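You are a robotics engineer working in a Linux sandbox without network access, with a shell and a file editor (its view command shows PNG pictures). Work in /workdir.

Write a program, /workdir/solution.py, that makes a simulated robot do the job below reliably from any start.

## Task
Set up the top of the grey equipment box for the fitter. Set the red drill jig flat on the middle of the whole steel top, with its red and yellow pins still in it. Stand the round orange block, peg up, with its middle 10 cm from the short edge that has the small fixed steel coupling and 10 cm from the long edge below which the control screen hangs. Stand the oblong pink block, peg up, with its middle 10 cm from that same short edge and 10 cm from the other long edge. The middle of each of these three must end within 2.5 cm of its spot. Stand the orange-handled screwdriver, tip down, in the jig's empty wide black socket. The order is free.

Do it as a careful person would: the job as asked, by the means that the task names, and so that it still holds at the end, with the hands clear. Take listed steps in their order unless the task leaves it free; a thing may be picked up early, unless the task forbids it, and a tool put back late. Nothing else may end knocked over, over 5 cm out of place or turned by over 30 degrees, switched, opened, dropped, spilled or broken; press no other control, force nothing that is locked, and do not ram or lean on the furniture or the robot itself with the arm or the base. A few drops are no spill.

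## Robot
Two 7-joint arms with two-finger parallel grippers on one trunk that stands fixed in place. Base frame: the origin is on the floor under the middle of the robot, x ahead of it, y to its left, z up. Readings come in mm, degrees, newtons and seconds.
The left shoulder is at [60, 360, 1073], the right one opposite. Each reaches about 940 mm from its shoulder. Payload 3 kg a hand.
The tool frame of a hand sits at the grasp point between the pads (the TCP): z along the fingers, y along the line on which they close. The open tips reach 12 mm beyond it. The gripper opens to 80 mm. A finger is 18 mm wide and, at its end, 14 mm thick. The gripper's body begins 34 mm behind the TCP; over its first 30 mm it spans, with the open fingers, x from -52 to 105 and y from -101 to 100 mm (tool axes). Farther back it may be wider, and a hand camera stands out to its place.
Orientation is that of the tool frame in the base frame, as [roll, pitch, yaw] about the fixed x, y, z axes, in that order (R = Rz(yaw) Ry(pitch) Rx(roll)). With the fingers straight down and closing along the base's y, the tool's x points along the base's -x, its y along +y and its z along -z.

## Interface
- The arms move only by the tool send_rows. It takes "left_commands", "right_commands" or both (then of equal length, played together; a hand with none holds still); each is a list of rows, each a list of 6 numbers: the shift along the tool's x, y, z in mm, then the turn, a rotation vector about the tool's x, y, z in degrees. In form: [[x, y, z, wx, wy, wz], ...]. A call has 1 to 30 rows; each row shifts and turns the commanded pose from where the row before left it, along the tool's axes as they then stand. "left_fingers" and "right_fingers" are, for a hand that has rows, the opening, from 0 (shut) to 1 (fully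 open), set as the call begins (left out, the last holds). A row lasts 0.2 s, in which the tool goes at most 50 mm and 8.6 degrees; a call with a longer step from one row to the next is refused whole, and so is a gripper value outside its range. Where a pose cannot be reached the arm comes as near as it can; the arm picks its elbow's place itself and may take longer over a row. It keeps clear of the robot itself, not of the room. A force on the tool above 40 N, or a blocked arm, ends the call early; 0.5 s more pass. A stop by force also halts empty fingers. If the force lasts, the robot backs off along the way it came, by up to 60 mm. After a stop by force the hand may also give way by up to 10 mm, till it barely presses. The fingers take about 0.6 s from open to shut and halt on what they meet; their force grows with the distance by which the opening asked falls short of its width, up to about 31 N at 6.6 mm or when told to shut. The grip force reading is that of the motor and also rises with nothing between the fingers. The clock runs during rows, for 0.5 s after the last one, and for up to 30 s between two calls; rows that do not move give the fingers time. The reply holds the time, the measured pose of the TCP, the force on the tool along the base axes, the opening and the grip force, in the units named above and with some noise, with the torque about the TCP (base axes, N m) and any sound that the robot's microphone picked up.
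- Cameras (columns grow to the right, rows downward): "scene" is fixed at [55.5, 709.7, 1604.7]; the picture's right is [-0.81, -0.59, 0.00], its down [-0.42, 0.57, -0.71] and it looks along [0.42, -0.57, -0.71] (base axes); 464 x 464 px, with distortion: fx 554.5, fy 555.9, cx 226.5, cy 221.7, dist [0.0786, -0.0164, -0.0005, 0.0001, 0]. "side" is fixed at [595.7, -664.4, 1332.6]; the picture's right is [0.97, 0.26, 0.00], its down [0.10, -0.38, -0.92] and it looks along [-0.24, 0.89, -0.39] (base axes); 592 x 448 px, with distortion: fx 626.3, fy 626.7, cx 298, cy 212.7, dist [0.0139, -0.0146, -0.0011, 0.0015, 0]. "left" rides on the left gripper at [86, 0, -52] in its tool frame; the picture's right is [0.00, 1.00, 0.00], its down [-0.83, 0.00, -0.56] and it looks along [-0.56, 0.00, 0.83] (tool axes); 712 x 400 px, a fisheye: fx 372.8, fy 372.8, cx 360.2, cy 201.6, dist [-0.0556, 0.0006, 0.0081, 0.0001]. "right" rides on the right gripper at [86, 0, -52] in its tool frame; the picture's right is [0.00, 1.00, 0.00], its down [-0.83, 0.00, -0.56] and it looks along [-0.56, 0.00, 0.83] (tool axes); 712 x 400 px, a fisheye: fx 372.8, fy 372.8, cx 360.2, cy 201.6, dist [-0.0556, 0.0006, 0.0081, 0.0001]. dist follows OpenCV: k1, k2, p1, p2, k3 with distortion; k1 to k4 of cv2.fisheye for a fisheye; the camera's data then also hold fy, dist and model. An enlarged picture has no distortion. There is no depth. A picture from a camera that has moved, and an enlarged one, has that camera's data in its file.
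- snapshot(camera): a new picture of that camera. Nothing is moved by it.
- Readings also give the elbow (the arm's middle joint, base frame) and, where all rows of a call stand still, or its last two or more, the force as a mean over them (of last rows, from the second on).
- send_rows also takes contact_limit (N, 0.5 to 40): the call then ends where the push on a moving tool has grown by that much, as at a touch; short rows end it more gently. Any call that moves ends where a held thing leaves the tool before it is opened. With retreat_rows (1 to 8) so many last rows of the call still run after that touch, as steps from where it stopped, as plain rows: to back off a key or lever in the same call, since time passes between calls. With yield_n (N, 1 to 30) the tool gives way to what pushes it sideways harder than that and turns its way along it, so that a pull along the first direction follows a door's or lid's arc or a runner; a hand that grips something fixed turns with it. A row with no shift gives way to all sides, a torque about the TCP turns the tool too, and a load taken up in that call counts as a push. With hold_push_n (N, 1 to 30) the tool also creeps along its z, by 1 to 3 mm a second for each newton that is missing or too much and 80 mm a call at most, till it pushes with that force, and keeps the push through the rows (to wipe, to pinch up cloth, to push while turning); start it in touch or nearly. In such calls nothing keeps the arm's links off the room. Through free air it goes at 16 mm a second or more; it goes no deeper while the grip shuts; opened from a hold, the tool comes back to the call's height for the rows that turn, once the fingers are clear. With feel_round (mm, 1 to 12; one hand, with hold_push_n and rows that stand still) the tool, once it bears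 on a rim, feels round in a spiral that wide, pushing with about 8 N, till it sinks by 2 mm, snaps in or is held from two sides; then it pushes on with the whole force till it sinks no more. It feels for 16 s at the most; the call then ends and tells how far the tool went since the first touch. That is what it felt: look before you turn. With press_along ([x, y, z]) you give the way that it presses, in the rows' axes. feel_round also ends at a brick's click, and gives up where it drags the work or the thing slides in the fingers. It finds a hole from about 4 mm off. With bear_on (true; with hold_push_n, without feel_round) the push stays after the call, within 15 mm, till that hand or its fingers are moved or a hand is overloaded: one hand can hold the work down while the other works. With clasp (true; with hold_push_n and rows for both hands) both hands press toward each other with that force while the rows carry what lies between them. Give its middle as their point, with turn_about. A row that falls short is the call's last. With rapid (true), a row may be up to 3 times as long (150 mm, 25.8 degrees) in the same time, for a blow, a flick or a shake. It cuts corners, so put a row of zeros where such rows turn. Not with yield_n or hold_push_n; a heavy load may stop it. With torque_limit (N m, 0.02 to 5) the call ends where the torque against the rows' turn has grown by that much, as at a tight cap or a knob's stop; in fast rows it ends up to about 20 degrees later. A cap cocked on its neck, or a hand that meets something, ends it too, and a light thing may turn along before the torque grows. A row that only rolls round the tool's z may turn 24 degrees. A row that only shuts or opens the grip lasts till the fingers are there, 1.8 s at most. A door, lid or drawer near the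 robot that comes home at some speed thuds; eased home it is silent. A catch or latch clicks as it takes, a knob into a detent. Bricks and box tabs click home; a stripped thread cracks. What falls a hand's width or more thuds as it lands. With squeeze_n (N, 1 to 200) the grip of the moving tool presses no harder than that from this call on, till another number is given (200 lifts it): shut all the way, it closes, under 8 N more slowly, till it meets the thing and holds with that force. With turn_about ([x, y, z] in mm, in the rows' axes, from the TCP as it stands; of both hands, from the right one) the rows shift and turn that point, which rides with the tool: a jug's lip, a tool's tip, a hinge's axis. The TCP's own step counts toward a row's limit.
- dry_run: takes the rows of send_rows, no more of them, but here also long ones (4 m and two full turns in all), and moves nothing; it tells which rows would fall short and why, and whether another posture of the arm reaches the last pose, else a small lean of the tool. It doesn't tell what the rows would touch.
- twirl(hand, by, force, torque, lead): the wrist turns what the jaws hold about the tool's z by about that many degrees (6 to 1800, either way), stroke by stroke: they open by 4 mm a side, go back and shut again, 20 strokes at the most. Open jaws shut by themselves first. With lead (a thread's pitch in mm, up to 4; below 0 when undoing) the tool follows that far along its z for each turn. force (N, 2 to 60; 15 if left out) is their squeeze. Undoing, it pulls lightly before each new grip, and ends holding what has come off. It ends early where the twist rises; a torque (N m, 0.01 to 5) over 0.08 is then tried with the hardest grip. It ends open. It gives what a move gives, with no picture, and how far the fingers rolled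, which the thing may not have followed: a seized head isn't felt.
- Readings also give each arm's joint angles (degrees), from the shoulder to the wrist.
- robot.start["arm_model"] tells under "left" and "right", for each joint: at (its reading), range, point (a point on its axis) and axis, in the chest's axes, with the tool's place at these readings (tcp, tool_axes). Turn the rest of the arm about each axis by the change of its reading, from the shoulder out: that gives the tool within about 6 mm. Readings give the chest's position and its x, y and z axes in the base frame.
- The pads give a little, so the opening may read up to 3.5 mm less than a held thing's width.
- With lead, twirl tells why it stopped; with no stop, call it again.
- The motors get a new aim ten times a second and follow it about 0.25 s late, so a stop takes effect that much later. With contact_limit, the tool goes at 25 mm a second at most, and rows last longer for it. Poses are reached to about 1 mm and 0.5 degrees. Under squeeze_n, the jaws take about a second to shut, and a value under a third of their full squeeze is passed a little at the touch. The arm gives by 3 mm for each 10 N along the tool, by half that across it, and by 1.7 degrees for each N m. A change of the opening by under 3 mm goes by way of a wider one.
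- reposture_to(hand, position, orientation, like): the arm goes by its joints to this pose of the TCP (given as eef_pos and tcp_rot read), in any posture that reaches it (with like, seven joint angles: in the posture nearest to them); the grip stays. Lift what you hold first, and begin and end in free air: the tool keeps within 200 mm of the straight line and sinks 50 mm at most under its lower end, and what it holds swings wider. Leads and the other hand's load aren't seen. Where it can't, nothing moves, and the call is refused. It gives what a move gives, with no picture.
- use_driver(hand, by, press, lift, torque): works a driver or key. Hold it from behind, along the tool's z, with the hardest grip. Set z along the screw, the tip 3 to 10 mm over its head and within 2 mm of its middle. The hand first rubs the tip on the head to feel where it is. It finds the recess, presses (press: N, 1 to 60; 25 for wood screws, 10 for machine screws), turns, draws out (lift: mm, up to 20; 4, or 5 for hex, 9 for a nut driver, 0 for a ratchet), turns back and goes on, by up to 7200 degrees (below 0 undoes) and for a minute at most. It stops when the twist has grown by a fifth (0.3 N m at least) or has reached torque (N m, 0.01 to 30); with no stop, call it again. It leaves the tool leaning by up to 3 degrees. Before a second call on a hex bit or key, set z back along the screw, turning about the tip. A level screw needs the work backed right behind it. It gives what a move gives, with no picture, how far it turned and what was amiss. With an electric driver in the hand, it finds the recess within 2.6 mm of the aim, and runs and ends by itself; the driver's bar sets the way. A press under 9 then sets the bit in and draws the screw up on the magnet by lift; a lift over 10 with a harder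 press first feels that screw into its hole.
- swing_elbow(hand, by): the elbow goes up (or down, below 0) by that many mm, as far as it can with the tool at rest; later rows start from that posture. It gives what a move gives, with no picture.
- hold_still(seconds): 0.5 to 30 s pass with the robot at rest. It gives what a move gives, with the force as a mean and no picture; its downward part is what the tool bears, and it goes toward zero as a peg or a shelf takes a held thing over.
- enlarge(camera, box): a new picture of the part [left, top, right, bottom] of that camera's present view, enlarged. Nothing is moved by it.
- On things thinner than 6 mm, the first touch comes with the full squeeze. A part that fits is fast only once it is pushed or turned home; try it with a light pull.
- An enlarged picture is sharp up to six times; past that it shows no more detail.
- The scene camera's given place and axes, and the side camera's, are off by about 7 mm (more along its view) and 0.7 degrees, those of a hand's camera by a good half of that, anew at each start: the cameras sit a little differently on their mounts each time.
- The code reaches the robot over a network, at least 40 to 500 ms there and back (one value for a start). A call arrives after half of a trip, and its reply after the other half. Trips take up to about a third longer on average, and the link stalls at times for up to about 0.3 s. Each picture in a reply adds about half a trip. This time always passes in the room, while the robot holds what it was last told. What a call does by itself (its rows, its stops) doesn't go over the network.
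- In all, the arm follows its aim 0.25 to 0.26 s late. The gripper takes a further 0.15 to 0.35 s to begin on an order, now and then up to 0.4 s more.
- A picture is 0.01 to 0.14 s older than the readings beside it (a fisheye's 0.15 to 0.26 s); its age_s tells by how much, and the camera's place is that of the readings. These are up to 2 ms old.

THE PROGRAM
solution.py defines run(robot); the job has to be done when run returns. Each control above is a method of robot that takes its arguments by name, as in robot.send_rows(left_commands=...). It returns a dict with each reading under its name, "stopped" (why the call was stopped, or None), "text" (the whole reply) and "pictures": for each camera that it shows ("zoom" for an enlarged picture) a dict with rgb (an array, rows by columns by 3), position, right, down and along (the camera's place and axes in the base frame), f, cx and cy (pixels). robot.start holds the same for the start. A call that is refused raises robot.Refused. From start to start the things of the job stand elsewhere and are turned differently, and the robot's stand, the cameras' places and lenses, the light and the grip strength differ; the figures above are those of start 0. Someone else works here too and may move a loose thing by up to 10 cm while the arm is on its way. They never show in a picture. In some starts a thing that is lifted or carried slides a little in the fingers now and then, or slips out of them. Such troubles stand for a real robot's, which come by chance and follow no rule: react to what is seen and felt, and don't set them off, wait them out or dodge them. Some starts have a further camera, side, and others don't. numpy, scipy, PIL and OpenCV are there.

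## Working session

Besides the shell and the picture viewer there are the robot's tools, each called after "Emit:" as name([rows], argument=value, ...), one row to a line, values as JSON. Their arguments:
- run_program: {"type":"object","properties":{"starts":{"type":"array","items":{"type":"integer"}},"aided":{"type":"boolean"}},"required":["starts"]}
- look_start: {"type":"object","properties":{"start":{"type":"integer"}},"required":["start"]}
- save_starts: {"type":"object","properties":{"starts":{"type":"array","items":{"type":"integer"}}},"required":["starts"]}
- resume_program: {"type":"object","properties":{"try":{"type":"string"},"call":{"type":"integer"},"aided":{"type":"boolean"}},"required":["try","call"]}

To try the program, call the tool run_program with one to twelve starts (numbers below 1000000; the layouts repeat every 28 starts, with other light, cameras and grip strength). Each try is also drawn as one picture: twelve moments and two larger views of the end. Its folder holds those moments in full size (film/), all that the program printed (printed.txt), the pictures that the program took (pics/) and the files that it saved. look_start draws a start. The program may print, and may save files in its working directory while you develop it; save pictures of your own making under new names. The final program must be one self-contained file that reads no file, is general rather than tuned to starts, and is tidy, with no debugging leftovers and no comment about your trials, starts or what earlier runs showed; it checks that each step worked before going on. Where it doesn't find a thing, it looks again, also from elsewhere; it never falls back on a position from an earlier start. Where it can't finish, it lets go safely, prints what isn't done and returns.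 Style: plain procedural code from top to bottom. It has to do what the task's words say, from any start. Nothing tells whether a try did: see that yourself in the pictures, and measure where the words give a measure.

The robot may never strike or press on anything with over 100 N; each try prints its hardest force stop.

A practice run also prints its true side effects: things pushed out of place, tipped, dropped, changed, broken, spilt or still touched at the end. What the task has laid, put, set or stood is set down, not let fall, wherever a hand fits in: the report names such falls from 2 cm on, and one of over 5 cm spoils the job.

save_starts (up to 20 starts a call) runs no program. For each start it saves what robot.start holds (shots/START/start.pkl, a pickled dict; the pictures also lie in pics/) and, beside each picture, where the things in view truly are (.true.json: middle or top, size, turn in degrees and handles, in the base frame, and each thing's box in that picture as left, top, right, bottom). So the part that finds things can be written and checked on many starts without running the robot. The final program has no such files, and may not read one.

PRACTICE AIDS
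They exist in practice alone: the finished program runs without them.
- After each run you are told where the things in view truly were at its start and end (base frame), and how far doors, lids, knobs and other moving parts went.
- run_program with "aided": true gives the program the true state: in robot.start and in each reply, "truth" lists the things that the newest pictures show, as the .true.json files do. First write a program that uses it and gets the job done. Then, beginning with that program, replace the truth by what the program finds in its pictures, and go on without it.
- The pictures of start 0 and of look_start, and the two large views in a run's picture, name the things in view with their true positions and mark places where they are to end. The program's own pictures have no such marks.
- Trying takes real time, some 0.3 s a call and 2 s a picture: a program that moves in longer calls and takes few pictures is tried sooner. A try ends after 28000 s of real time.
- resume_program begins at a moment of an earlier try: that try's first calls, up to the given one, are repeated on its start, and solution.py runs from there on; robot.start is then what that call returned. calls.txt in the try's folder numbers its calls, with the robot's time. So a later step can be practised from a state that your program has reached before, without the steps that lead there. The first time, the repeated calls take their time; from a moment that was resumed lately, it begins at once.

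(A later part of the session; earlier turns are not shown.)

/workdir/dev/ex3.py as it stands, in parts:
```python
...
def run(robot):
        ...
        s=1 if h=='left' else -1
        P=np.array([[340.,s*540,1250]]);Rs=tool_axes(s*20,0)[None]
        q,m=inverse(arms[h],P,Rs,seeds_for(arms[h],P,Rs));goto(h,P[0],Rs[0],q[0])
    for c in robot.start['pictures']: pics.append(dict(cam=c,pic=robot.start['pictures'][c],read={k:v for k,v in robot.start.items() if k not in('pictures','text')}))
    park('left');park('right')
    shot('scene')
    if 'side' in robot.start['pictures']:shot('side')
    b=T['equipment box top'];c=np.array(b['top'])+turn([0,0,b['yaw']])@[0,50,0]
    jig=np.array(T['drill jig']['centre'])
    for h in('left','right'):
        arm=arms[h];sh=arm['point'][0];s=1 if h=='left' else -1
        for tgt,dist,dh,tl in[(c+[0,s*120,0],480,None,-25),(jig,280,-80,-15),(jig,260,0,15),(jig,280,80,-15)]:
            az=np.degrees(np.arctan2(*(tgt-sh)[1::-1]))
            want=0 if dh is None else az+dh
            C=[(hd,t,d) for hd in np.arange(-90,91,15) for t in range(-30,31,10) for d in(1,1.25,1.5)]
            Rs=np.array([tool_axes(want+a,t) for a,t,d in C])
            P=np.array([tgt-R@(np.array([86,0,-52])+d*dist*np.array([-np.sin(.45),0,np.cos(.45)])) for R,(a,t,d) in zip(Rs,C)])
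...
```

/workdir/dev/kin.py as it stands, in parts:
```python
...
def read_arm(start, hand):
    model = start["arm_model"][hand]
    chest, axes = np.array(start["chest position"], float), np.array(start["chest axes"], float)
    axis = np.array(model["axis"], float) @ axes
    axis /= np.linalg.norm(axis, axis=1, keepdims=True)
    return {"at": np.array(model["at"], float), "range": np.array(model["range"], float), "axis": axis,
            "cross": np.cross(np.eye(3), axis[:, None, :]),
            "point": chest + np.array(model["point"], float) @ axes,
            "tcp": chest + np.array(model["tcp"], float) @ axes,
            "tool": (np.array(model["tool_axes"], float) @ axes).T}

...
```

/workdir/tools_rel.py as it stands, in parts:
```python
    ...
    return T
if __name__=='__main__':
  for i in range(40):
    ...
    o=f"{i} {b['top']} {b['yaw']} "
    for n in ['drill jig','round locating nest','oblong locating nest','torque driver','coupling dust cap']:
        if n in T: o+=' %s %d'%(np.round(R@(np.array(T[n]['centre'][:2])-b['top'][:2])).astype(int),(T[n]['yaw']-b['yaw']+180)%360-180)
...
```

View /workdir/v/a.png

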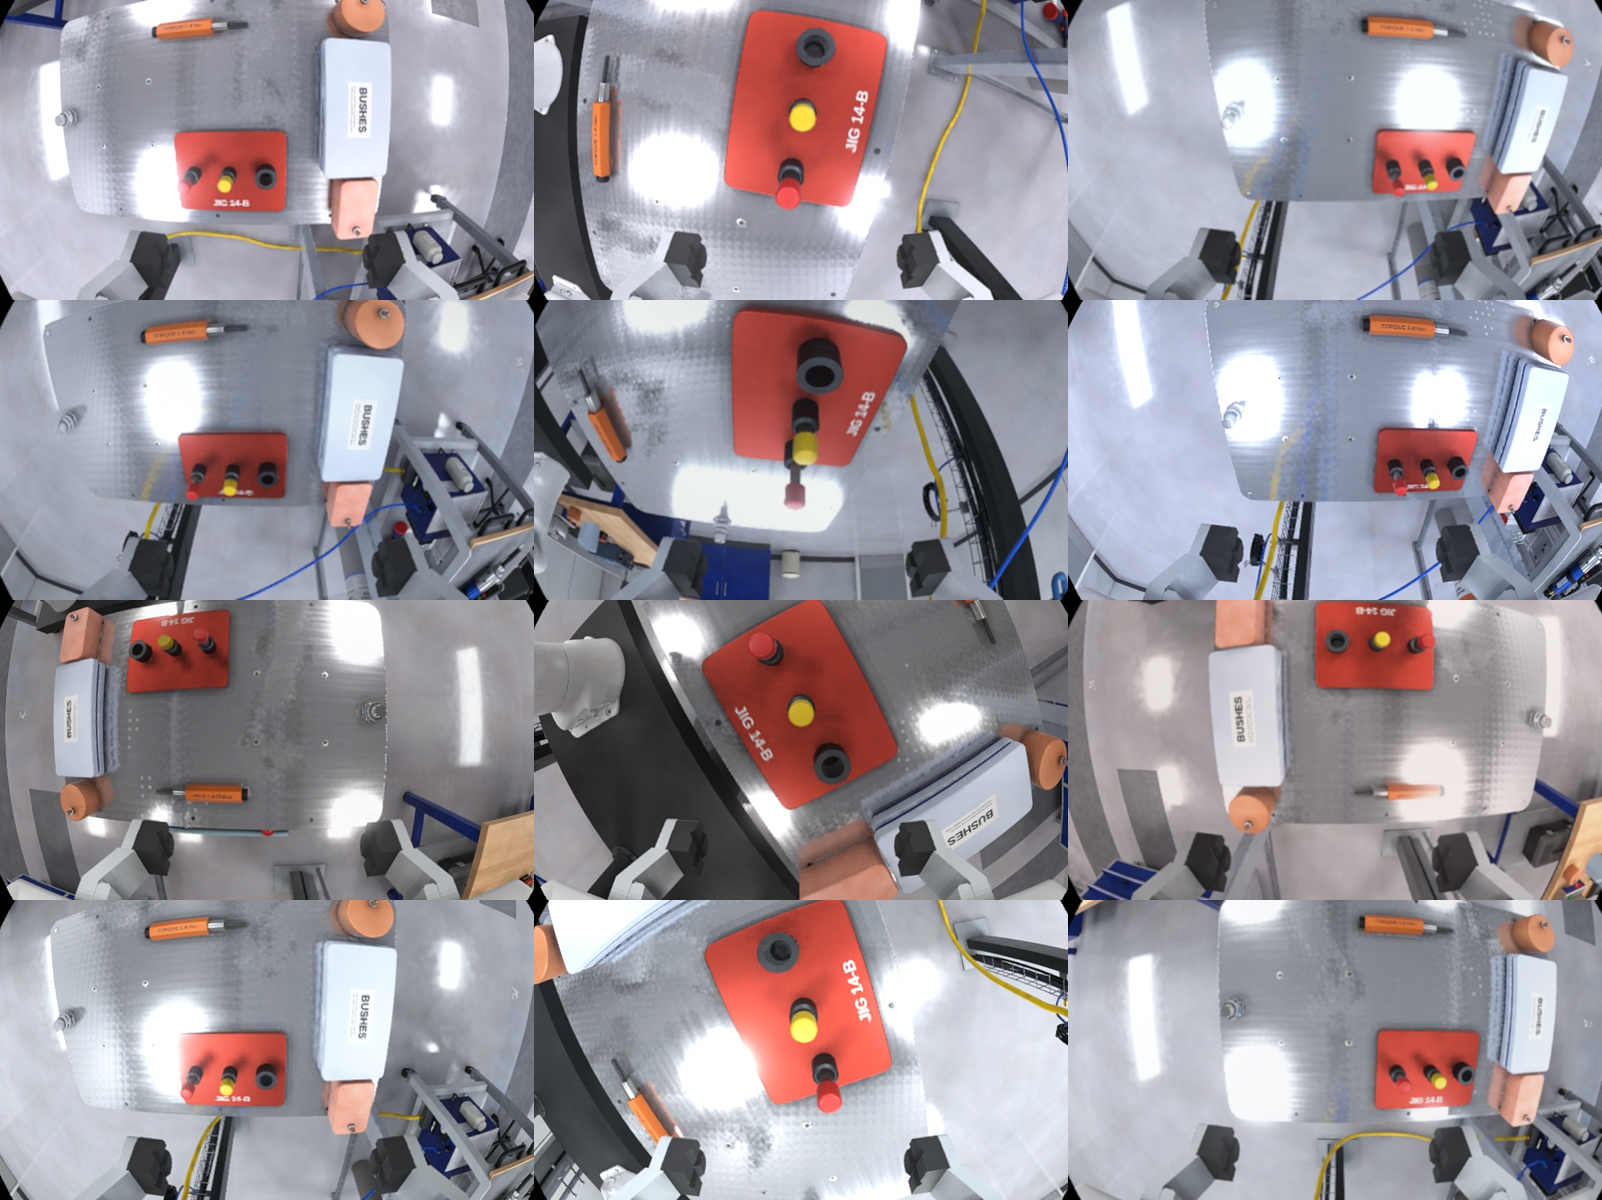

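```bash
cd /workdir; cat > dev/shapes.py <<'E'
import cv2
import numpy as np
from scipy.spatial import ConvexHull
from scipy.spatial.transform import Rotation

def turn(vector):
    return Rotation.from_rotvec(np.asarray(vector, float), degrees=True).as_matrix()

def outline(width, length, corner, count=6):
    angle = np.radians(np.linspace(0, 90, count + 1))
    quarter = np.c_[width / 2 - corner + corner * np.cos(angle), length / 2 - corner + corner * np.sin(angle)]
    return np.vstack([quarter, quarter[::-1] * [-1, 1], -quarter, quarter[::-1] * [1, -1]])

def prism(width, length, corner, low, high, bevel=0.0, x=0.0, y=0.0):
    levels = [(low, 0), (high - bevel, 0), (high - 0.3 * bevel, 0.3 * bevel), (high, bevel)] if bevel else [(low, 0), (high, 0)]
    rings = [outline(width - 2 * inset, length - 2 * inset, corner - inset) for _, inset in levels]
    return np.vstack([np.c_[ring + [x, y], np.full(len(ring), z)] for ring, (z, _) in zip(rings, levels)])

def post(diameter, low, high, bevel=0.0, x=0.0, y=0.0):
    return prism(diameter, diameter, diameter / 2, low, high, bevel, x, y)

def rod(diameter, start, end, sides=16):
    angle = np.arange(sides) * 2 * np.pi / sides
    return np.vstack([np.c_[np.cos(angle) * diameter / 2, np.full(sides, y), np.sin(angle) * diameter / 2] for y in (start, end)])

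def solid(corners, cue=None):
    return {"corners": corners, "planes": np.unique(ConvexHull(corners).equations.round(4), axis=0), "cue": cue}

WARM, DARK = np.array([1.0, -0.3, -0.7]), np.array([-1.0, 0.0, 0.0])
D0=dict(jw=148,jl=198,jr=12,jh=12,jb=1.5,sd=38,sh=42,sy=65,bd=26.5,bh=42,by=65,rd=76,rh=59,rb=2,ow=70,ol=115,oh=59,orr=12,ob=2,hd=30,h0=-75,h1=25,cd=24,c0=-85,kd=18,k1=50,td=6.5,t1=85)
def corners(D):
    g=type('o',(),D)
    return {"jig":[(prism(g.jw,g.jl,g.jr,0,g.jh,g.jb),WARM),(post(g.sd,g.jh,g.sh,0.5,0,g.sy),DARK),(post(g.bd,g.jh,g.bh,0.5),DARK),(post(g.bd,g.jh,g.bh,0.5,0,-g.by),DARK),
                   (post(25,42,76),None),(post(27,42,91,0,0,-65),None)],
            "round":[(post(g.rd,0,g.rh,g.rb),WARM),(post(44,59,83),None)],
            "oblong":[(prism(g.ol,g.ow,g.orr,0,g.oh,g.ob),WARM),(post(16,59,83,0,40),None),(post(16,59,83,0,-40),None)],
            "driver":[(rod(g.hd,g.h0,g.h1,6),WARM),(rod(g.cd,g.c0,g.h0),DARK),(rod(g.kd,g.h1,g.k1),None),(rod(g.td,g.k1,g.t1),DARK)],
            "packs":[(prism(232,117,12,0,53,3),None)]}
SHAPES={n:[solid(c,q) for c,q in v] for n,v in corners(D0).items()}
E
cat > dev/vis.py <<'E'
def make_view(camera, picture):
    view = {key: value for key, value in picture.items() if key != "rgb"}
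    view["camera"] = camera
    view["image"] = np.asarray(picture["rgb"], np.float32)
    view["axes"] = np.column_stack([picture["right"], picture["down"], picture["along"]])
    return view

def camera_pose(world, view):
    shift, twist = np.split(world["mount"][view["camera"]], 2)
    return view["position"] + view["axes"] @ shift, view["axes"] @ turn(np.degrees(twist))

def project(world, view, points):
    origin, axes = camera_pose(world, view)
    local = (points - origin) @ axes
    flat = local[..., :2] / np.maximum(local[..., 2:], 1e-3)
    radius = np.maximum(np.linalg.norm(flat, axis=-1, keepdims=True), 1e-9)
    dist, usable = view.get("dist"), radius < 3.0
    if dist is not None and view.get("model") == "fisheye":
        angle = np.arctan(radius)
        flat = flat * angle * np.polyval([*dist[3::-1], 1], angle ** 2) / radius
    elif dist is not None:
        usable = radius < 1.1
        flat = flat * np.polyval([dist[4], dist[1], dist[0], 1], radius ** 2) + 2 * flat * (flat @ [dist[3], dist[2]])[..., None] + radius ** 2 * [dist[3], dist[2]]
    return np.where(usable, flat * [view["f"], view.get("fy", view["f"])] + [view["cx"], view["cy"]], -1e4)

def sample(image, pixels):
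    return cv2.remap(image, pixels.astype(np.float32), None, cv2.INTER_LINEAR, borderMode=cv2.BORDER_REPLICATE)

def in_frame(view, pixels, border=3):
    return ((pixels > border) & (pixels < np.array(view["image"].shape[1::-1]) - 1 - border)).all(-1)

def hidden(origin, points, blockers):
    covered = np.zeros(len(points), bool)
    for part, (place, rot), grow in blockers:
        start, ray = (origin - place) @ rot, (points - origin) @ rot
        height = part["planes"][:, :3] @ start + part["planes"][:, 3] - grow
        slope = ray @ part["planes"][:, :3].T + 1e-9
        cross = -height / slope
        enter, leave = np.where(slope < 0, cross, 0).max(1), np.where(slope > 0, cross, 1).min(1)
        covered |= enter < leave
    return covered

def silhouette(world, view, part, pose, spacing=4.0):
    origin, axes = camera_pose(world, view)
    corners = part["corners"] @ pose[1].T + pose[0]
    local = (corners - origin) @ axes
    if local[:, 2].min() < 15:
        return None
    flat = (local[:, :2] / local[:, 2:]).astype(np.float32)
    order = cv2.convexHull(flat, returnPoints=False)[:, 0]
    order = np.append(order, order[0])
    run = np.r_[0, np.cumsum(np.linalg.norm(np.diff(corners[order], axis=0), axis=1))]
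    count = int(np.clip(run[-1] * view["f"] / np.linalg.norm(local.mean(0)) / spacing, 8, 200))
    at = (np.arange(count) + 0.5) * run[-1] / count
    side = np.searchsorted(run, at) - 1
    first, second = corners[order[side]], corners[order[side + 1]]
    t = ((at - run[side]) / np.diff(run)[side])
    points = first + (second - first) * t[:, None]
    outward = np.cross(second - first, points - origin)
    outward *= np.sign(((points - corners.mean(0)) * outward).sum(1, keepdims=True)) / np.linalg.norm(outward, axis=1, keepdims=True)
    return points, outward, (second - first) / np.linalg.norm(second - first, axis=1, keepdims=True), (order[side], order[side + 1], t)

def find_edges(world, view, name, reach):
    """Silhouette points of a thing and how far out (mm) the picture shows its edge."""
    origin = camera_pose(world, view)[0]
    pose, found = world["poses"][name], []
    for index, part in enumerate(SHAPES[name]):
        edge = silhouette(world, view, part, pose) if part["cue"] is not None else None
        if edge is None:
            continue
        points, outward, along, ids = edge
        pixels = project(world, view, points)
        tangent = project(world, view, points + 0.1 * along) - pixels
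        normal = tangent[:, ::-1] * [1, -1] / np.maximum(np.linalg.norm(tangent, axis=1, keepdims=True), 1e-9)
        scale = ((project(world, view, points + 0.1 * outward) - pixels) * normal).sum(1) * 10
        normal, scale = normal * np.sign(scale)[:, None], np.maximum(np.abs(scale), 1e-6)
        others = [(other, world["poses"][n], 0) for n in world["poses"] for other in SHAPES[n] if other is not part]
        keep = in_frame(view, pixels, 5) & (points[:, 2] > world["height"] + LOWCUT)
        keep[keep] = ~hidden(origin, points[keep] + outward[keep], others + view.get("blockers", []))
        if not keep.any():
            continue
        points, outward, pixels, normal, scale = (a[keep] for a in (points, outward, pixels, normal, scale))
        half = int(np.clip(reach * np.median(scale), 2, 40)) * 2
        steps = np.arange(-half - 4, half + 5) * 0.5
        profile = sample(view["image"], pixels[:, None] + steps[:, None] * normal[:, None]) @ part["cue"]
        drop = sum(profile[:, 3 - k:-3 - k] - profile[:, 3 + k:len(steps) - 3 + k] for k in (1, 2, 3)) / 3
        best = 1 + np.argmax(drop[:, 1:-1] * (1 - 0.3 * (steps[4:-4] / steps[-5]) ** 2), 1)
        before, peak, after = (drop[np.arange(len(best)), best + k] for k in (-1, 0, 1))
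        offset = steps[3:-3][best] + 0.25 * np.clip((after - before) / np.maximum(2 * peak - before - after, 1e-6), -2, 2)
        weight = np.clip((peak - 8) / 25, 0, 1) * (peak >= np.maximum(before, after))
        found.append(np.c_[points, outward, offset / scale, scale, weight, np.full(len(points),index), ids[0][keep],ids[1][keep],ids[2][keep]])
    return np.vstack(found) if found else np.zeros((0, 13))

LOWCUT=3
MOUNT_ERROR = {"left": (4, 0.007), "right": (4, 0.007), "scene": (8, 0.012), "side": (8, 0.012)}
def fit(world, views, names, reaches=(8, 5, 3, 2, 1.5), cameras=(), loose=(), level=False, log=None):
    for reach in reaches:
        edges = [(view, name, find_edges(world, view, name, reach)) for view in views for name in names]
        size = 6 * (len(names) + len(cameras)) + 1
        rows, errors, scales, weights = [], [], [], []
        for view, name, edge in edges:
            points, outward = edge[:, :3], edge[:, 3:6]
            row = np.zeros((len(edge), size))
            at = 6 * names.index(name)
            row[:, at:at + 6] = np.c_[outward, np.cross(points - world["poses"][name][0], outward)]
            if name not in loose:
                row[:, -1] = outward[:, 2] * level
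                row[:, at + 2:at + 5] = 0
            if view["camera"] in cameras:
                at = 6 * (len(names) + cameras.index(view["camera"]))
                origin, axes = camera_pose(world, view)
                row[:, at:at + 6] = -np.c_[outward @ axes, np.cross(points - origin, outward) @ axes]
            rows.append(row), errors.append(edge[:, 6]), weights.append(edge[:, 8]), scales.append(edge[:, 7])
        rows, errors, weights, scales = np.vstack(rows), *(np.concatenate(a) for a in (errors, weights, scales))
        stiffness = np.r_[np.tile([0.01, 0.01, 0.01, 30, 30, 30], len(names)), *[np.repeat(MOUNT_ERROR[c], 3) ** -2.0 * 5 for c in cameras], 0.01]
        pull = stiffness * -np.r_[np.zeros(6 * len(names)), *[world["mount"][c] for c in cameras], 0]
        noise = np.hypot(0.25, 0.5 / scales)
        step = np.zeros(size)
        for soft in (1.0, 0.5, 0.25, 0.12, 0.12):
            weight = weights / noise ** 2 / (1 + ((errors - rows @ step) / np.maximum(1.5 * noise, soft * reach)) ** 2) ** 2
            step = np.linalg.solve(rows.T @ (rows * weight[:, None]) + np.diag(stiffness), rows.T @ (weight * errors) + pull)
        world["height"] += step[-1]
        for name, change in zip(names, step[:-1].reshape(-1, 6)):
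            place, rot = world["poses"][name]
            world["poses"][name] = (place + change[:3] + [0, 0, step[-1] * (name not in loose)], turn(np.degrees(change[3:])) @ rot)
        for camera, change in zip(cameras, step[:-1].reshape(-1, 6)[len(names):]):
            world["mount"][camera] = world["mount"][camera] + change
    if log is not None: log.append(edges)
    return {name: np.concatenate([(e[:, 8] > 0.2) & (np.abs(e[:, 6]) < 1.2 + 1 / e[:, 7]) for _, n, e in edges if n == name]) for name in names}
E
cat > dev/t_dims.py <<'E'
import pickle,sys,time
exec(open('dev/shapes.py').read());exec(open('dev/vis.py').read())
np.set_printoptions(precision=2,suppress=True,linewidth=160)
NM={'drill jig':'jig','round locating nest':'round','oblong locating nest':'oblong','torque driver':'driver','sealed kit pack':'packs'}
def load(s):
    P=pickle.load(open(f'data/v{s}.pkl','rb'))
    views=[make_view(p['cam'],p['pic']) for p in P]
    poses={}
    for t in P[0]['read']['truth']:
        if t['name'] in NM:
            n=NM[t['name']];poses[n]=(np.array([*t['centre'][:2],879. if n=='driver' else 866.]),turn([0,0,t['yaw']]))
    return views,dict(height=866.,poses=dict(poses),mount={c:np.zeros(6) for c in MOUNT_ERROR}),poses
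if __name__=='__main__':
  D=dict(D0)
  data=[load(s) for s in (0,1,6,11,17,21,23,31)]
  for it in range(5):
    SHAPES.update({n:[solid(c,q) for c,q in v] for n,v in corners(D).items()})
    base=corners(D);keys=[k for k in D if k not in('kd','k1','jb','rb','ob')];dc={k:corners({**D,k:D[k]+0.1}) for k in keys}
    H=np.eye(len(keys))*1.0;g=np.zeros(len(keys))
    for views,W,true in data:
        names=['jig','round','oblong','driver'];log=[];t0=time.time()
        cams=['left','right','scene','side']
        ok=fit(W,views[4:],names,(10,6,3,2,1.5) if it==0 else (2,1.5),cams,level=False,log=log)
        if it in(0,4):print({n:(W['poses'][n][0]-true[n][0])[:2] for n in names},{n:round(o.mean(),2) for n,o in ok.items()},round(time.time()-t0,1));print('   ',W['mount']['left']*[1,1,1,57,57,57],W['mount']['right']*[1,1,1,57,57,57])
        rows=[];er=[];ww=[]
        for view,name,e in log[0]:
            if not len(e):continue
            row=np.zeros((len(e),len(keys)+48));R=W['poses'][name][1]
            for j,k in enumerate(keys):
                for pi in np.unique(e[:,9]).astype(int):
                    m=e[:,9]==pi;d=(dc[k][name][pi][0]-base[name][pi][0])*10
                    dd=d[e[m,10].astype(int)]*(1-e[m,12:13])+d[e[m,11].astype(int)]*e[m,12:13]
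                    row[m,j]=((dd@R.T)*e[m,3:6]).sum(1)
            at=len(keys)+6*names.index(name);row[:,at:at+2]=e[:,3:5];row[:,at+5]=np.cross(e[:,:3]-W['poses'][name][0],e[:,3:6])[:,2]
            o,ax=camera_pose(W,view);at=len(keys)+24+6*cams.index(view['camera']);row[:,at:at+6]=-np.c_[e[:,3:6]@ax,np.cross(e[:,:3]-o,e[:,3:6])@ax]
            nz=np.hypot(.25,.5/e[:,7]);rows.append(row);er.append(e[:,6]);ww.append(e[:,8]/nz**2/(1+(e[:,6]/1.5/nz)**2)**2)
        A=np.vstack(rows);er=np.concatenate(er);ww=np.concatenate(ww)
        M=A.T@(A*ww[:,None])+np.eye(A.shape[1])*.01;b=A.T@(ww*er);k=len(keys)
        X=np.linalg.solve(M[k:,k:],np.c_[M[k:,:k],b[k:]]);H+=M[:k,:k]-M[:k,k:]@X[:,:k];g+=b[:k]-M[:k,k:]@X[:,k]
    d=np.linalg.solve(H,g)*1.4
    for k,x in zip(keys,d):D[k]+=x
    print({k:round(float(v),2) for k,v in D.items()})
E
python3 dev/t_dims.py
```

```text
{'jig': array([ 0.63, -0.67]), 'round': array([-0.58, -0.43]), 'oblong': array([-0.41,  0.55]), 'driver': array([-0.94, -2.36])} {'jig': np.float64(0.65), 'round': np.float64(0.73), 'oblong': np.float64(0.68), 'driver': np.float64(0.56)} 1.5
    [ 1.31  1.08 -2.46 -0.39  0.33 -0.02] [ 0.98 -1.56  6.74 -0.53  0.62  0.17]
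{'jig': array([1.27, 0.06]), 'round': array([ 0.52, -0.05]), 'oblong': array([ 1.08, -0.25]), 'driver': array([ 2.51, -0.53])} {'jig': np.float64(0.76), 'round': np.float64(0.81), 'oblong': np.float64(0.72), 'driver': np.float64(0.58)} 1.4
    [ 0.06 -2.16  7.12  0.04 -0.22 -0.25] [-6.1  -0.98  3.97 -0.43  0.03 -0.44]
{'jig': array([1.62, 0.78]), 'round': array([ 0.97, -0.67]), 'oblong': array([1.16, 0.6 ]), 'driver': array([ 3.67, -0.71])} {'jig': np.float64(0.7), 'round': np.float64(0.73), 'oblong': np.float64(0.67), 'driver': np.float64(0.5)} 1.4
    [ 1.13 -1.84  1.39 -0.07  0.18 -0.2 ] [-2.38 -0.42  1.26 -0.08  0.24 -0.03]
{'jig': array([ 0.6, -0.7]), 'round': array([ 1.13, -2.3 ]), 'oblong': array([ 0.47, -1.69]), 'driver': array([2.19, 1.03])} {'jig': np.float64(0.59), 'round': np.float64(0.7), 'oblong': np.float64(0.72), 'driver': np.float64(0.54)} 1.5
    [-3.98  0.79  9.34 -0.64 -0.21  0.04] [ 3.66 -3.01 -5.9  -0.26  0.29 -0.12]
{'jig': array([ 0.4, -0.3]), 'round': array([ 0.56, -0.84]), 'oblong': array([ 0.58, -1.43]), 'driver': array([1.1 , 1.67])} {'jig': np.float64(0.66), 'round': np.float64(0.57), 'oblong': np.float64(0.61), 'driver': np.float64(0.49)} 1.5
    [ 0.12 -3.07  6.28 -0.03  0.41  0.38] [ 1.69  0.11 -0.49 -0.33  0.04 -0.04]
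{'jig': array([-0.74, -0.42]), 'round': array([-0.25, -1.13]), 'oblong': array([ 0.2 , -1.69]), 'driver': array([0.98, 1.66])} {'jig': np.float64(0.61), 'round': np.float64(0.73), 'oblong': np.float64(0.63), 'driver': np.float64(0.53)} 1.5
    [ 0.21 -3.39  5.2  -0.15  0.21  0.41] [-0.05  0.4  -7.17  0.26 -0.16  0.18]
{'jig': array([-0.3 ,  0.43]), 'round': array([ 0.07, -0.21]), 'oblong': array([0.51, 0.34]), 'driver': array([ 0.76, -1.42])} {'jig': np.float64(0.66), 'round': np.float64(0.6), 'oblong': np.float64(0.7), 'driver': np.float64(0.56)} 1.4
    [-0.92 -2.96  5.46  0.48 -0.11 -0.27] [-0.33  1.23  1.58 -0.23  0.01  0.15]
{'jig': array([0.4 , 0.55]), 'round': array([0.86, 0.65]), 'oblong': array([ 0.75, -0.31]), 'driver': array([1.34, 3.22])} {'jig': np.float64(0.63), 'round': np.float64(0.74), 'oblong': np.float64(0.69), 'driver': np.float64(0.57)} 1.4
    [-5.69 -2.53  1.83  0.53 -0.24  0.23] [ 0.03  1.26  1.43 -0.    0.31 -0.47]
{'jw': 148.59, 'jl': 198.91, 'jr': 12.33, 'jh': 12.15, 'jb': 1.5, 'sd': 37.39, 'sh': 42.04, 'sy': 65.08, 'bd': 26.46, 'bh': 41.21, 'by': 64.91, 'rd': 76.24, 'rh': 59.77, 'rb': 2.0, 'ow': 70.2, 'ol': 114.97, 'oh': 59.65, 'orr': 12.54, 'ob': 2.0, 'hd': 29.68, 'h0': -74.6, 'h1': 24.45, 'cd': 22.26, 'c0': -84.58, 'kd': 18.0, 'k1': 50.0, 'td': 6.71, 't1': 84.68}
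{'jw': 148.79, 'jl': 199.23, 'jr': 12.32, 'jh': 12.16, 'jb': 1.5, 'sd': 36.95, 'sh': 42.25, 'sy': 64.97, 'bd': 26.51, 'bh': 40.2, 'by': 64.88, 'rd': 76.31, 'rh': 59.98, 'rb': 2.0, 'ow': 70.1, 'ol': 114.59, 'oh': 59.85, 'orr': 12.13, 'ob': 2.0, 'hd': 29.68, 'h0': -74.46, 'h1': 24.27, 'cd': 21.31, 'c0': -84.49, 'kd': 18.0, 'k1': 50.0, 'td': 6.79, 't1': 84.61}
{'jw': 148.84, 'jl': 199.31, 'jr': 12.28, 'jh': 12.15, 'jb': 1.5, 'sd': 36.8, 'sh': 42.33, 'sy': 64.94, 'bd': 26.57, 'bh': 38.78, 'by': 64.89, 'rd': 76.29, 'rh': 60.13, 'rb': 2.0, 'ow': 70.02, 'ol': 114.36, 'oh': 59.97, 'orr': 11.89, 'ob': 2.0, 'hd': 29.66, 'h0': -74.41, 'h1': 24.2, 'cd': 21.0, 'c0': -84.41, 'kd': 18.0, 'k1': 50.0, 'td': 6.86, 't1': 84.54}
{'jw': 148.94, 'jl': 199.43, 'jr': 12.27, 'jh': 12.16, 'jb': 1.5, 'sd': 36.79, 'sh': 42.4, 'sy': 64.94, 'bd': 26.59, 'bh': 38.45, 'by': 64.91, 'rd': 76.33, 'rh': 60.24, 'rb': 2.0, 'ow': 70.04, 'ol': 114.33, 'oh': 60.05, 'orr': 11.86, 'ob': 2.0, 'hd': 29.68, 'h0': -74.39, 'h1': 24.16, 'cd': 20.97, 'c0': -84.39, 'kd': 18.0, 'k1': 50.0, 'td': 6.85, 't1': 84.54}
{'jig': array([ 0.69, -0.68]), 'round': array([ 0.24, -0.69]), 'oblong': array([-0.16,  0.17]), 'driver': array([ 0.3 , -1.06])} {'jig': np.float64(0.72), 'round': np.float64(0.79), 'oblong': np.float64(0.73), 'driver': np.float64(0.69)} 0.6
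    [ 1.09  1.4  -4.31 -0.4   0.38 -0.08] [ 0.4  -1.89  5.17 -0.65  0.7   0.21]
{'jig': array([ 1.24, -0.05]), 'round': array([-0.03,  0.11]), 'oblong': array([ 1.46, -0.01]), 'driver': array([ 0.82, -0.2 ])} {'jig': np.float64(0.82), 'round': np.float64(0.78), 'oblong': np.float64(0.79), 'driver': np.float64(0.75)} 0.6
    [-0.05 -1.62  5.38  0.12 -0.2  -0.25] [-5.99 -0.62  2.4  -0.47  0.01 -0.43]
{'jig': array([1.59, 0.7 ]), 'round': array([ 0.14, -0.44]), 'oblong': array([1.33, 0.92]), 'driver': array([ 1.78, -0.23])} {'jig': np.float64(0.77), 'round': np.float64(0.71), 'oblong': np.float64(0.68), 'driver': np.float64(0.61)} 0.6
    [ 1.17 -1.35 -0.46 -0.02  0.17 -0.21] [-2.42 -0.04 -0.16 -0.1   0.26 -0.03]
{'jig': array([ 0.71, -0.79]), 'round': array([-0.03, -2.41]), 'oblong': array([ 0.76, -0.74]), 'driver': array([ 1.19, -1.04])} {'jig': np.float64(0.64), 'round': np.float64(0.7), 'oblong': np.float64(0.74), 'driver': np.float64(0.63)} 0.5
    [-5.64  1.82  7.45 -0.56  0.   -0.11] [ 4.16 -2.64 -7.91 -0.24  0.21 -0.22]
{'jig': array([ 0.5 , -0.17]), 'round': array([-0.35, -1.77]), 'oblong': array([ 0.69, -0.36]), 'driver': array([ 0.42, -0.26])} {'jig': np.float64(0.71), 'round': np.float64(0.51), 'oblong': np.float64(0.68), 'driver': np.float64(0.62)} 0.5
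    [ 0.18 -2.31  4.65  0.04  0.46  0.3 ] [ 2.24  0.42 -2.26 -0.35 -0.04 -0.2 ]
{'jig': array([-0.81, -0.43]), 'round': array([-0.88, -1.12]), 'oblong': array([-0.3 , -0.84]), 'driver': array([-0.04, -0.06])} {'jig': np.float64(0.63), 'round': np.float64(0.76), 'oblong': np.float64(0.6), 'driver': np.float64(0.67)} 0.5
    [ 0.1  -2.81  3.49 -0.08  0.24  0.34] [ 0.18 -0.06 -9.15  0.21 -0.16  0.16]
{'jig': array([-0.1 ,  0.37]), 'round': array([-0.74, -0.04]), 'oblong': array([0.2 , 0.64]), 'driver': array([ 0.04, -0.06])} {'jig': np.float64(0.76), 'round': np.float64(0.65), 'oblong': np.float64(0.74), 'driver': np.float64(0.64)} 0.5
    [-1.11 -2.28  4.26  0.52 -0.07 -0.22] [-0.05  1.84 -0.14 -0.21 -0.05  0.12]
{'jig': array([-0.01,  0.68]), 'round': array([-0.19,  0.41]), 'oblong': array([0.41, 0.44]), 'driver': array([0.3 , 0.76])} {'jig': np.float64(0.71), 'round': np.float64(0.67), 'oblong': np.float64(0.75), 'driver': np.float64(0.66)} 0.6
    [-5.94 -2.59  0.17  0.56 -0.17  0.22] [ 0.84  1.23 -0.26 -0.05  0.23 -0.65]
{'jw': 148.96, 'jl': 199.45, 'jr': 12.33, 'jh': 12.18, 'jb': 1.5, 'sd': 36.78, 'sh': 42.44, 'sy': 64.93, 'bd': 26.61, 'bh': 38.34, 'by': 64.92, 'rd': 76.37, 'rh': 60.22, 'rb': 2.0, 'ow': 70.04, 'ol': 114.32, 'oh': 60.09, 'orr': 11.88, 'ob': 2.0, 'hd': 29.7, 'h0': -74.38, 'h1': 24.16, 'cd': 20.89, 'c0': -84.37, 'kd': 18.0, 'k1': 50.0, 'td': 6.85, 't1': 84.49}
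```

```bash
cd /workdir; sed -i 's/^D0=.*/D0=dict(jw=149,jl=199.4,jr=12.3,jh=12.2,jb=1.5,sd=36.8,sh=42.3,sy=65,bd=26.6,bh=38.3,by=65,rd=76.3,rh=60.2,rb=2,ow=70,ol=114.3,oh=60.1,orr=12,ob=2,hd=29.7,h0=-74.4,h1=24.2,cd=21,c0=-84.4,kd=18,k1=50,td=6.9,t1=84.5)/' dev/shapes.py
cat > dev/t_over.py <<'E'
exec(open('dev/t_dims.py').read().split("if __name__")[0])
def overlay(W,view,edges,k=2,gain=5):
    im=cv2.resize(view['image'].astype(np.uint8),None,fx=k,fy=k,interpolation=cv2.INTER_CUBIC)
    for v,n,e in edges:
        if v is not view:continue
        a=(project(W,v,e[:,:3])+.5)*k-.5;b=(project(W,v,e[:,:3]+e[:,3:6]*e[:,6:7]*gain)+.5)*k-.5
        for p,q,w in zip(a,b,e[:,8]):
            if w>.2:cv2.line(im,tuple((p*16).astype(int)),tuple((q*16).astype(int)),(0,255,0),1,cv2.LINE_AA,4)
            else:cv2.circle(im,tuple(p.astype(int)),1,(0,0,255),-1)
    return im
if __name__=='__main__':
    views,W,true=load(int(sys.argv[1]));log=[]
    fit(W,views[4:],['jig','round','oblong','driver'],(10,6,3,2,1.5,1.5,1.5),['left','right','scene','side'],level=True,log=log)
    print(W['height'])
    ims=[overlay(W,views[i],log[0],1.5,8) for i in map(int,sys.argv[2:])]
    cv2.imwrite('v/a.png',np.vstack([np.hstack(ims[:2]),np.hstack(ims[2:])])[...,::-1])
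E
python3 dev/t_over.py 11 6 7 8 12
```

```text
866.9662994715754
```

View /workdir/v/a.png

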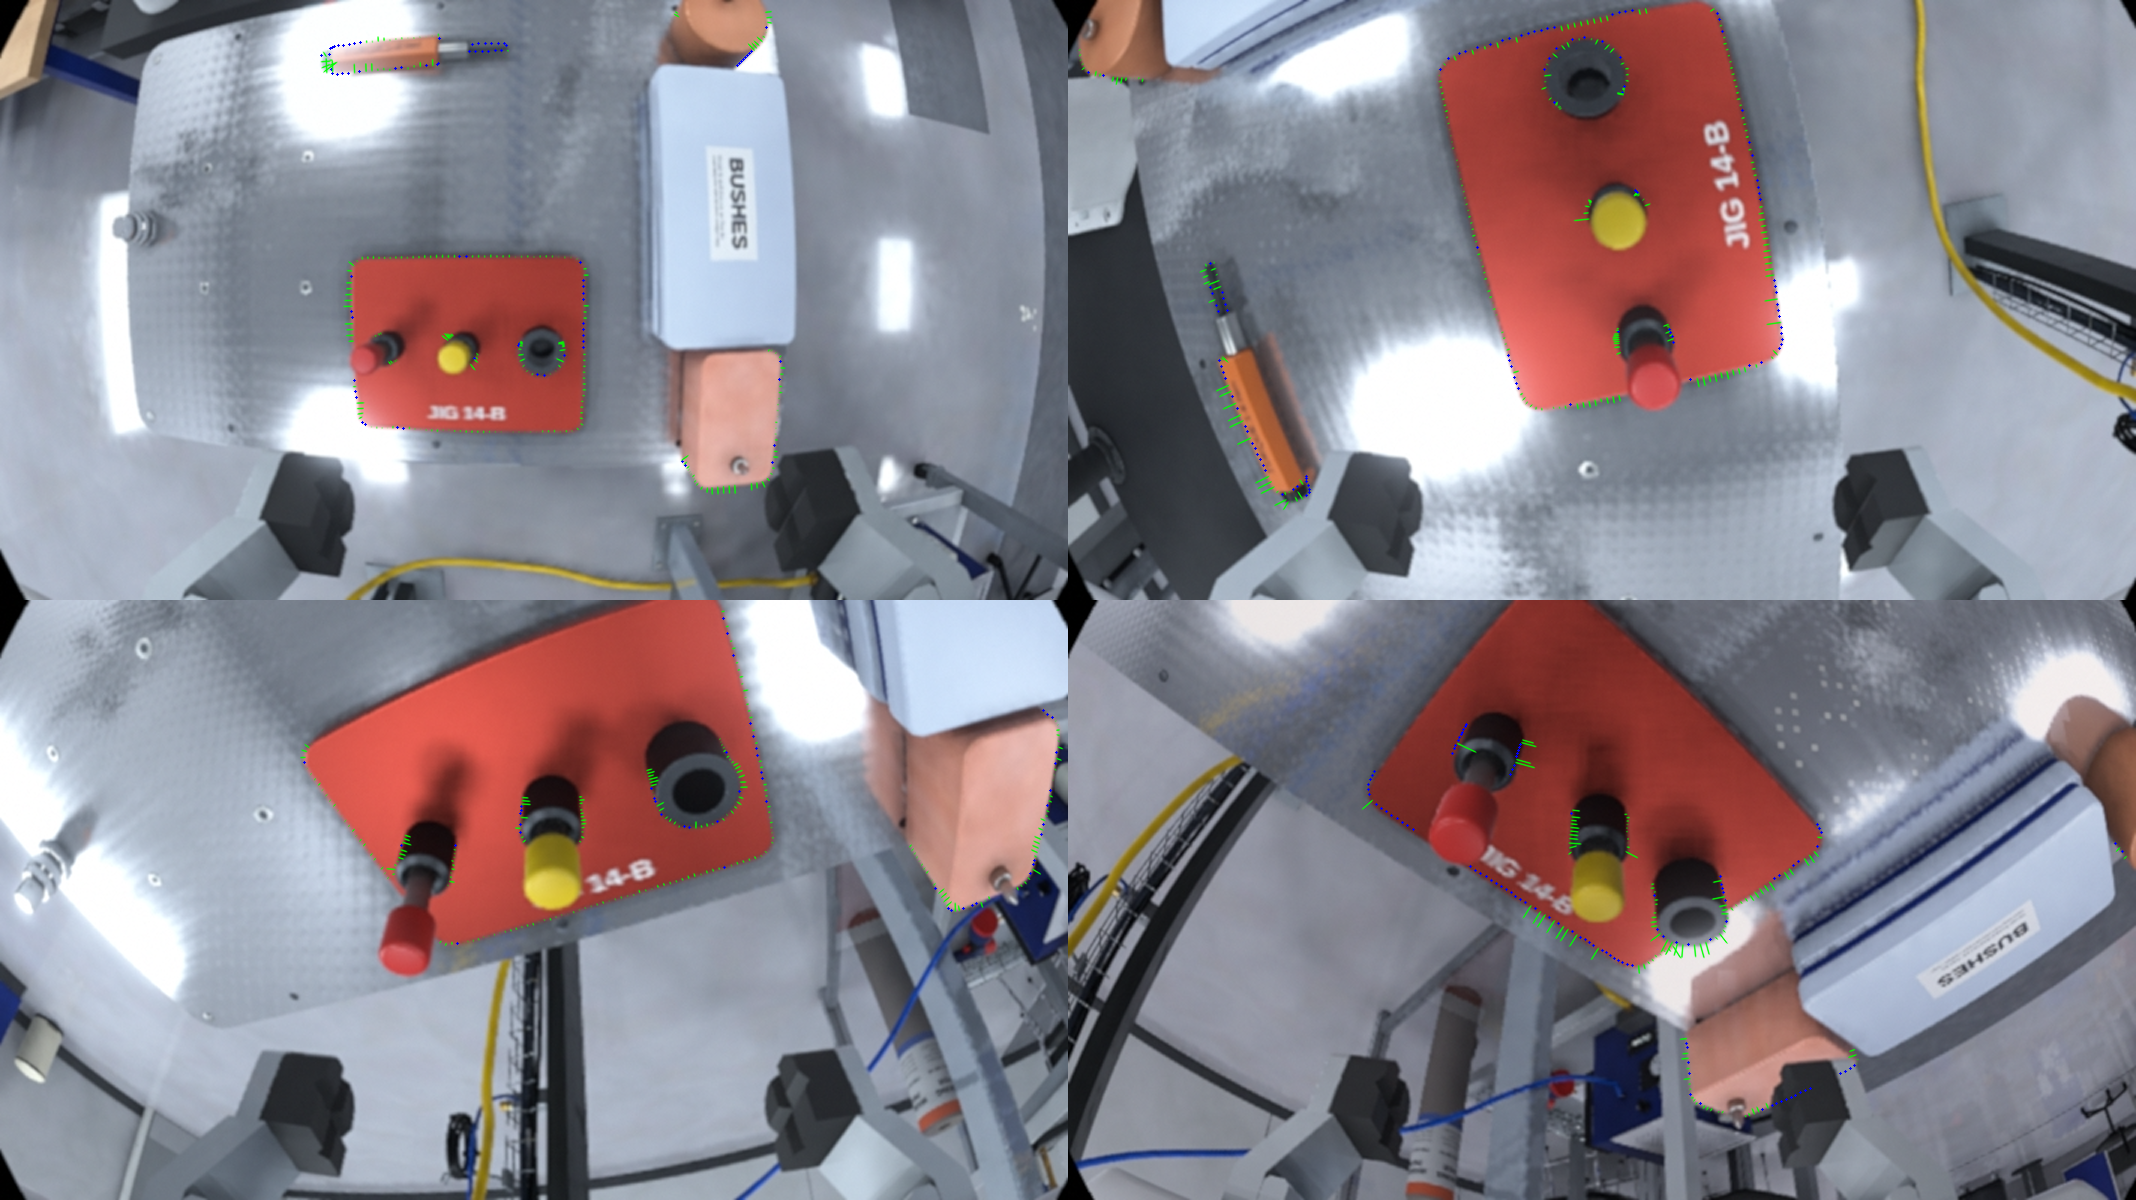

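```bash
cd /workdir; python3 - <<'E'
s=open('dev/vis.py').read()
s=s.replace("""        best = 1 + np.argmax(drop[:, 1:-1] * (1 - 0.3 * (steps[4:-4] / steps[-5]) ** 2), 1)
""","""        peaks = drop[:, 1:-1] * (drop[:, 1:-1] >= np.maximum(drop[:, :-2], drop[:, 2:]))
        best = 1 + np.argmax(peaks * (1 - 0.3 * (steps[4:-4] / steps[-5]) ** 2), 1)
""").replace("half = int(np.clip(reach * np.median(scale), 2, 40)) * 2","half = int(np.clip(reach * np.median(scale), 3, 40) * 2)")
open('dev/vis.py','w').write(s)
E
cat > dev/t_pv.py <<'E'
exec(open('dev/t_dims.py').read().split("if __name__")[0])
names=['jig','round','oblong','driver']
for s in (11,6,0):
    views,W,true=load(s)
    fit(W,views[4:],names,(10,6,3,2,1.5),['left','right','scene','side'])
    W['poses']=dict(true)
    P=pickle.load(open(f'data/v{s}.pkl','rb'))
    for v,p in list(zip(views,P))[6:]:
        c=v['camera'];m0=W['mount'][c].copy()
        for reach in(5,3,2,2):
            e=np.vstack([find_edges(W,v,n,reach) for n in names]);o,ax=camera_pose(W,v)
            A=-np.c_[e[:,3:6]@ax,np.cross(e[:,:3]-o,e[:,3:6])@ax];nz=np.hypot(.25,.5/e[:,7]);st=np.zeros(6)
            for k in range(5):
                w=e[:,8]/nz**2/(1+((e[:,6]-A@st)/(2*nz))**2)**2
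                st=np.linalg.solve(A.T@(A*w[:,None])+np.diag([.1]*3+[1e4]*3),A.T@(w*e[:,6]))
            W['mount'][c]=W['mount'][c]+st
        R=Rotation.from_euler('xyz',p['read'][c+'_tcp_rot'],degrees=True).as_matrix()
        print(s,c,W['mount'][c]*[1,1,1,57.3,57.3,57.3],'res px',round(np.median(np.abs(e[:,6]*e[:,7])[e[:,8]>.5]),2),(v['position']-p['read'][c+'_eef_pos'])@R,Rotation.from_matrix(R.T@v['axes']).as_euler('xyz',degrees=True))
        W['mount'][c]=m0
E
python3 dev/t_pv.py
```

```text
Traceback (most recent call last):
  File "/workdir/dev/t_pv.py", line 17, in <module>
    R=Rotation.from_euler('xyz',p['read'][c+'_tcp_rot'],degrees=True).as_matrix()
                                ~~~~~~~~~^^^^^^^^^^^^^^
KeyError: 'left_tcp_rot'
```

```bash
cd /workdir; sed -i "/R=Rotation.from_euler/d; s/,(v\['position'\]-p\['read'\].*$/)/" dev/t_pv.py; python3 dev/t_pv.py; python3 -c "
import pickle
print(pickle.load(open('/workdir/data/v11.pkl','rb'))[6]['read'].keys())"
```

```text
11 left [-0.99  6.11  7.7   0.01 -0.38 -0.04] res px 0.23
11 left [-2.66  2.48  7.61 -0.13 -0.16  0.  ] res px 0.13
11 left [-3.08  2.79  8.39 -0.23 -0.15 -0.06] res px 0.17
11 left [-4.3   3.14  8.05 -0.3  -0.14 -0.  ] res px 0.12
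11 right [ 6.59 -1.67 -9.75 -0.08 -0.01 -0.18] res px 0.18
11 right [ 4.   -3.36 -8.16 -0.17  0.25 -0.16] res px 0.15
11 right [ 4.05 -1.78 -8.34 -0.1   0.4  -0.1 ] res px 0.15
11 right [ 4.69 -1.74 -7.56 -0.28  0.19 -0.18] res px 0.15
6 left [ 4.97 -3.4  -1.41 -0.08 -0.35 -0.05] res px 0.2
6 left [-0.23 -1.44 -0.37 -0.1   0.1  -0.03] res px 0.13
6 left [ 0.33 -1.92 -1.89  0.1   0.16 -0.17] res px 0.21
6 left [ 2.45 -2.19 -0.7  -0.04  0.19  0.02] res px 0.12
6 right [ 2.53  2.07 -2.75  0.21 -0.28 -0.07] res px 0.18
6 right [ 1.25  0.11 -2.33  0.03 -0.21  0.08] res px 0.23
6 right [ 1.   -0.19 -2.23 -0.03 -0.16  0.09] res px 0.2
6 right [ 0.8  -1.   -2.2  -0.18 -0.14  0.05] res px 0.12
0 left [ 0.67  1.14 -6.09 -0.38  0.6  -0.16] res px 0.16
0 left [ 0.45  1.93 -4.45 -0.29  0.35 -0.15] res px 0.12
0 left [ 0.93  0.81 -4.97 -0.38  0.47 -0.16] res px 0.11
0 left [ 2.16  1.79 -4.54 -0.3   0.38 -0.13] res px 0.11
0 right [ 2.29 -0.2   5.09 -0.4   0.58  0.15] res px 0.19
0 right [ 2.65 -0.2   5.59 -0.48  0.53  0.  ] res px 0.17
0 right [ 1.61 -1.17  4.94 -0.55  0.65  0.16] res px 0.17
0 right [ 2.44 -1.84  5.21 -0.59  0.54 -0.01] res px 0.18
dict_keys(['stopped', 'taken', 'truth'])
```

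```bash
cd /workdir; python3 -c "
import pickle,cv2,numpy as np
P=pickle.load(open('runs/004_start5/ex1.pkl','rb'))
z=[p[1]['rgb'] for p in P if p[0]=='zoom'][3]
a=cv2.resize(z[590:712,0:712],None,fx=2,fy=2,interpolation=cv2.INTER_CUBIC)
P=pickle.load(open('data/v6.pkl','rb'))
b=cv2.resize(P[7]['pic']['rgb'][280:400,120:595],(1424,360),interpolation=cv2.INTER_CUBIC)
P=pickle.load(open('runs/005_start5/ex2.pkl','rb'))
c=np.hstack([cv2.resize(P[0][0]['rgb'][300:370,260:335],None,fx=5,fy=5,interpolation=cv2.INTER_CUBIC),cv2.resize(P[1][0]['rgb'][300:370,195:405],None,fx=5,fy=5,interpolation=cv2.INTER_CUBIC)[:,:1049]])
cv2.imwrite('v/a.png',(np.vstack([a,b,c])[...,::-1]/255.)**.7*255)
"
```

```text
[ WARN:0@1.541] global loadsave.cpp:1063 imwrite_ Unsupported depth image for selected encoder is fallbacked to CV_8U.
```

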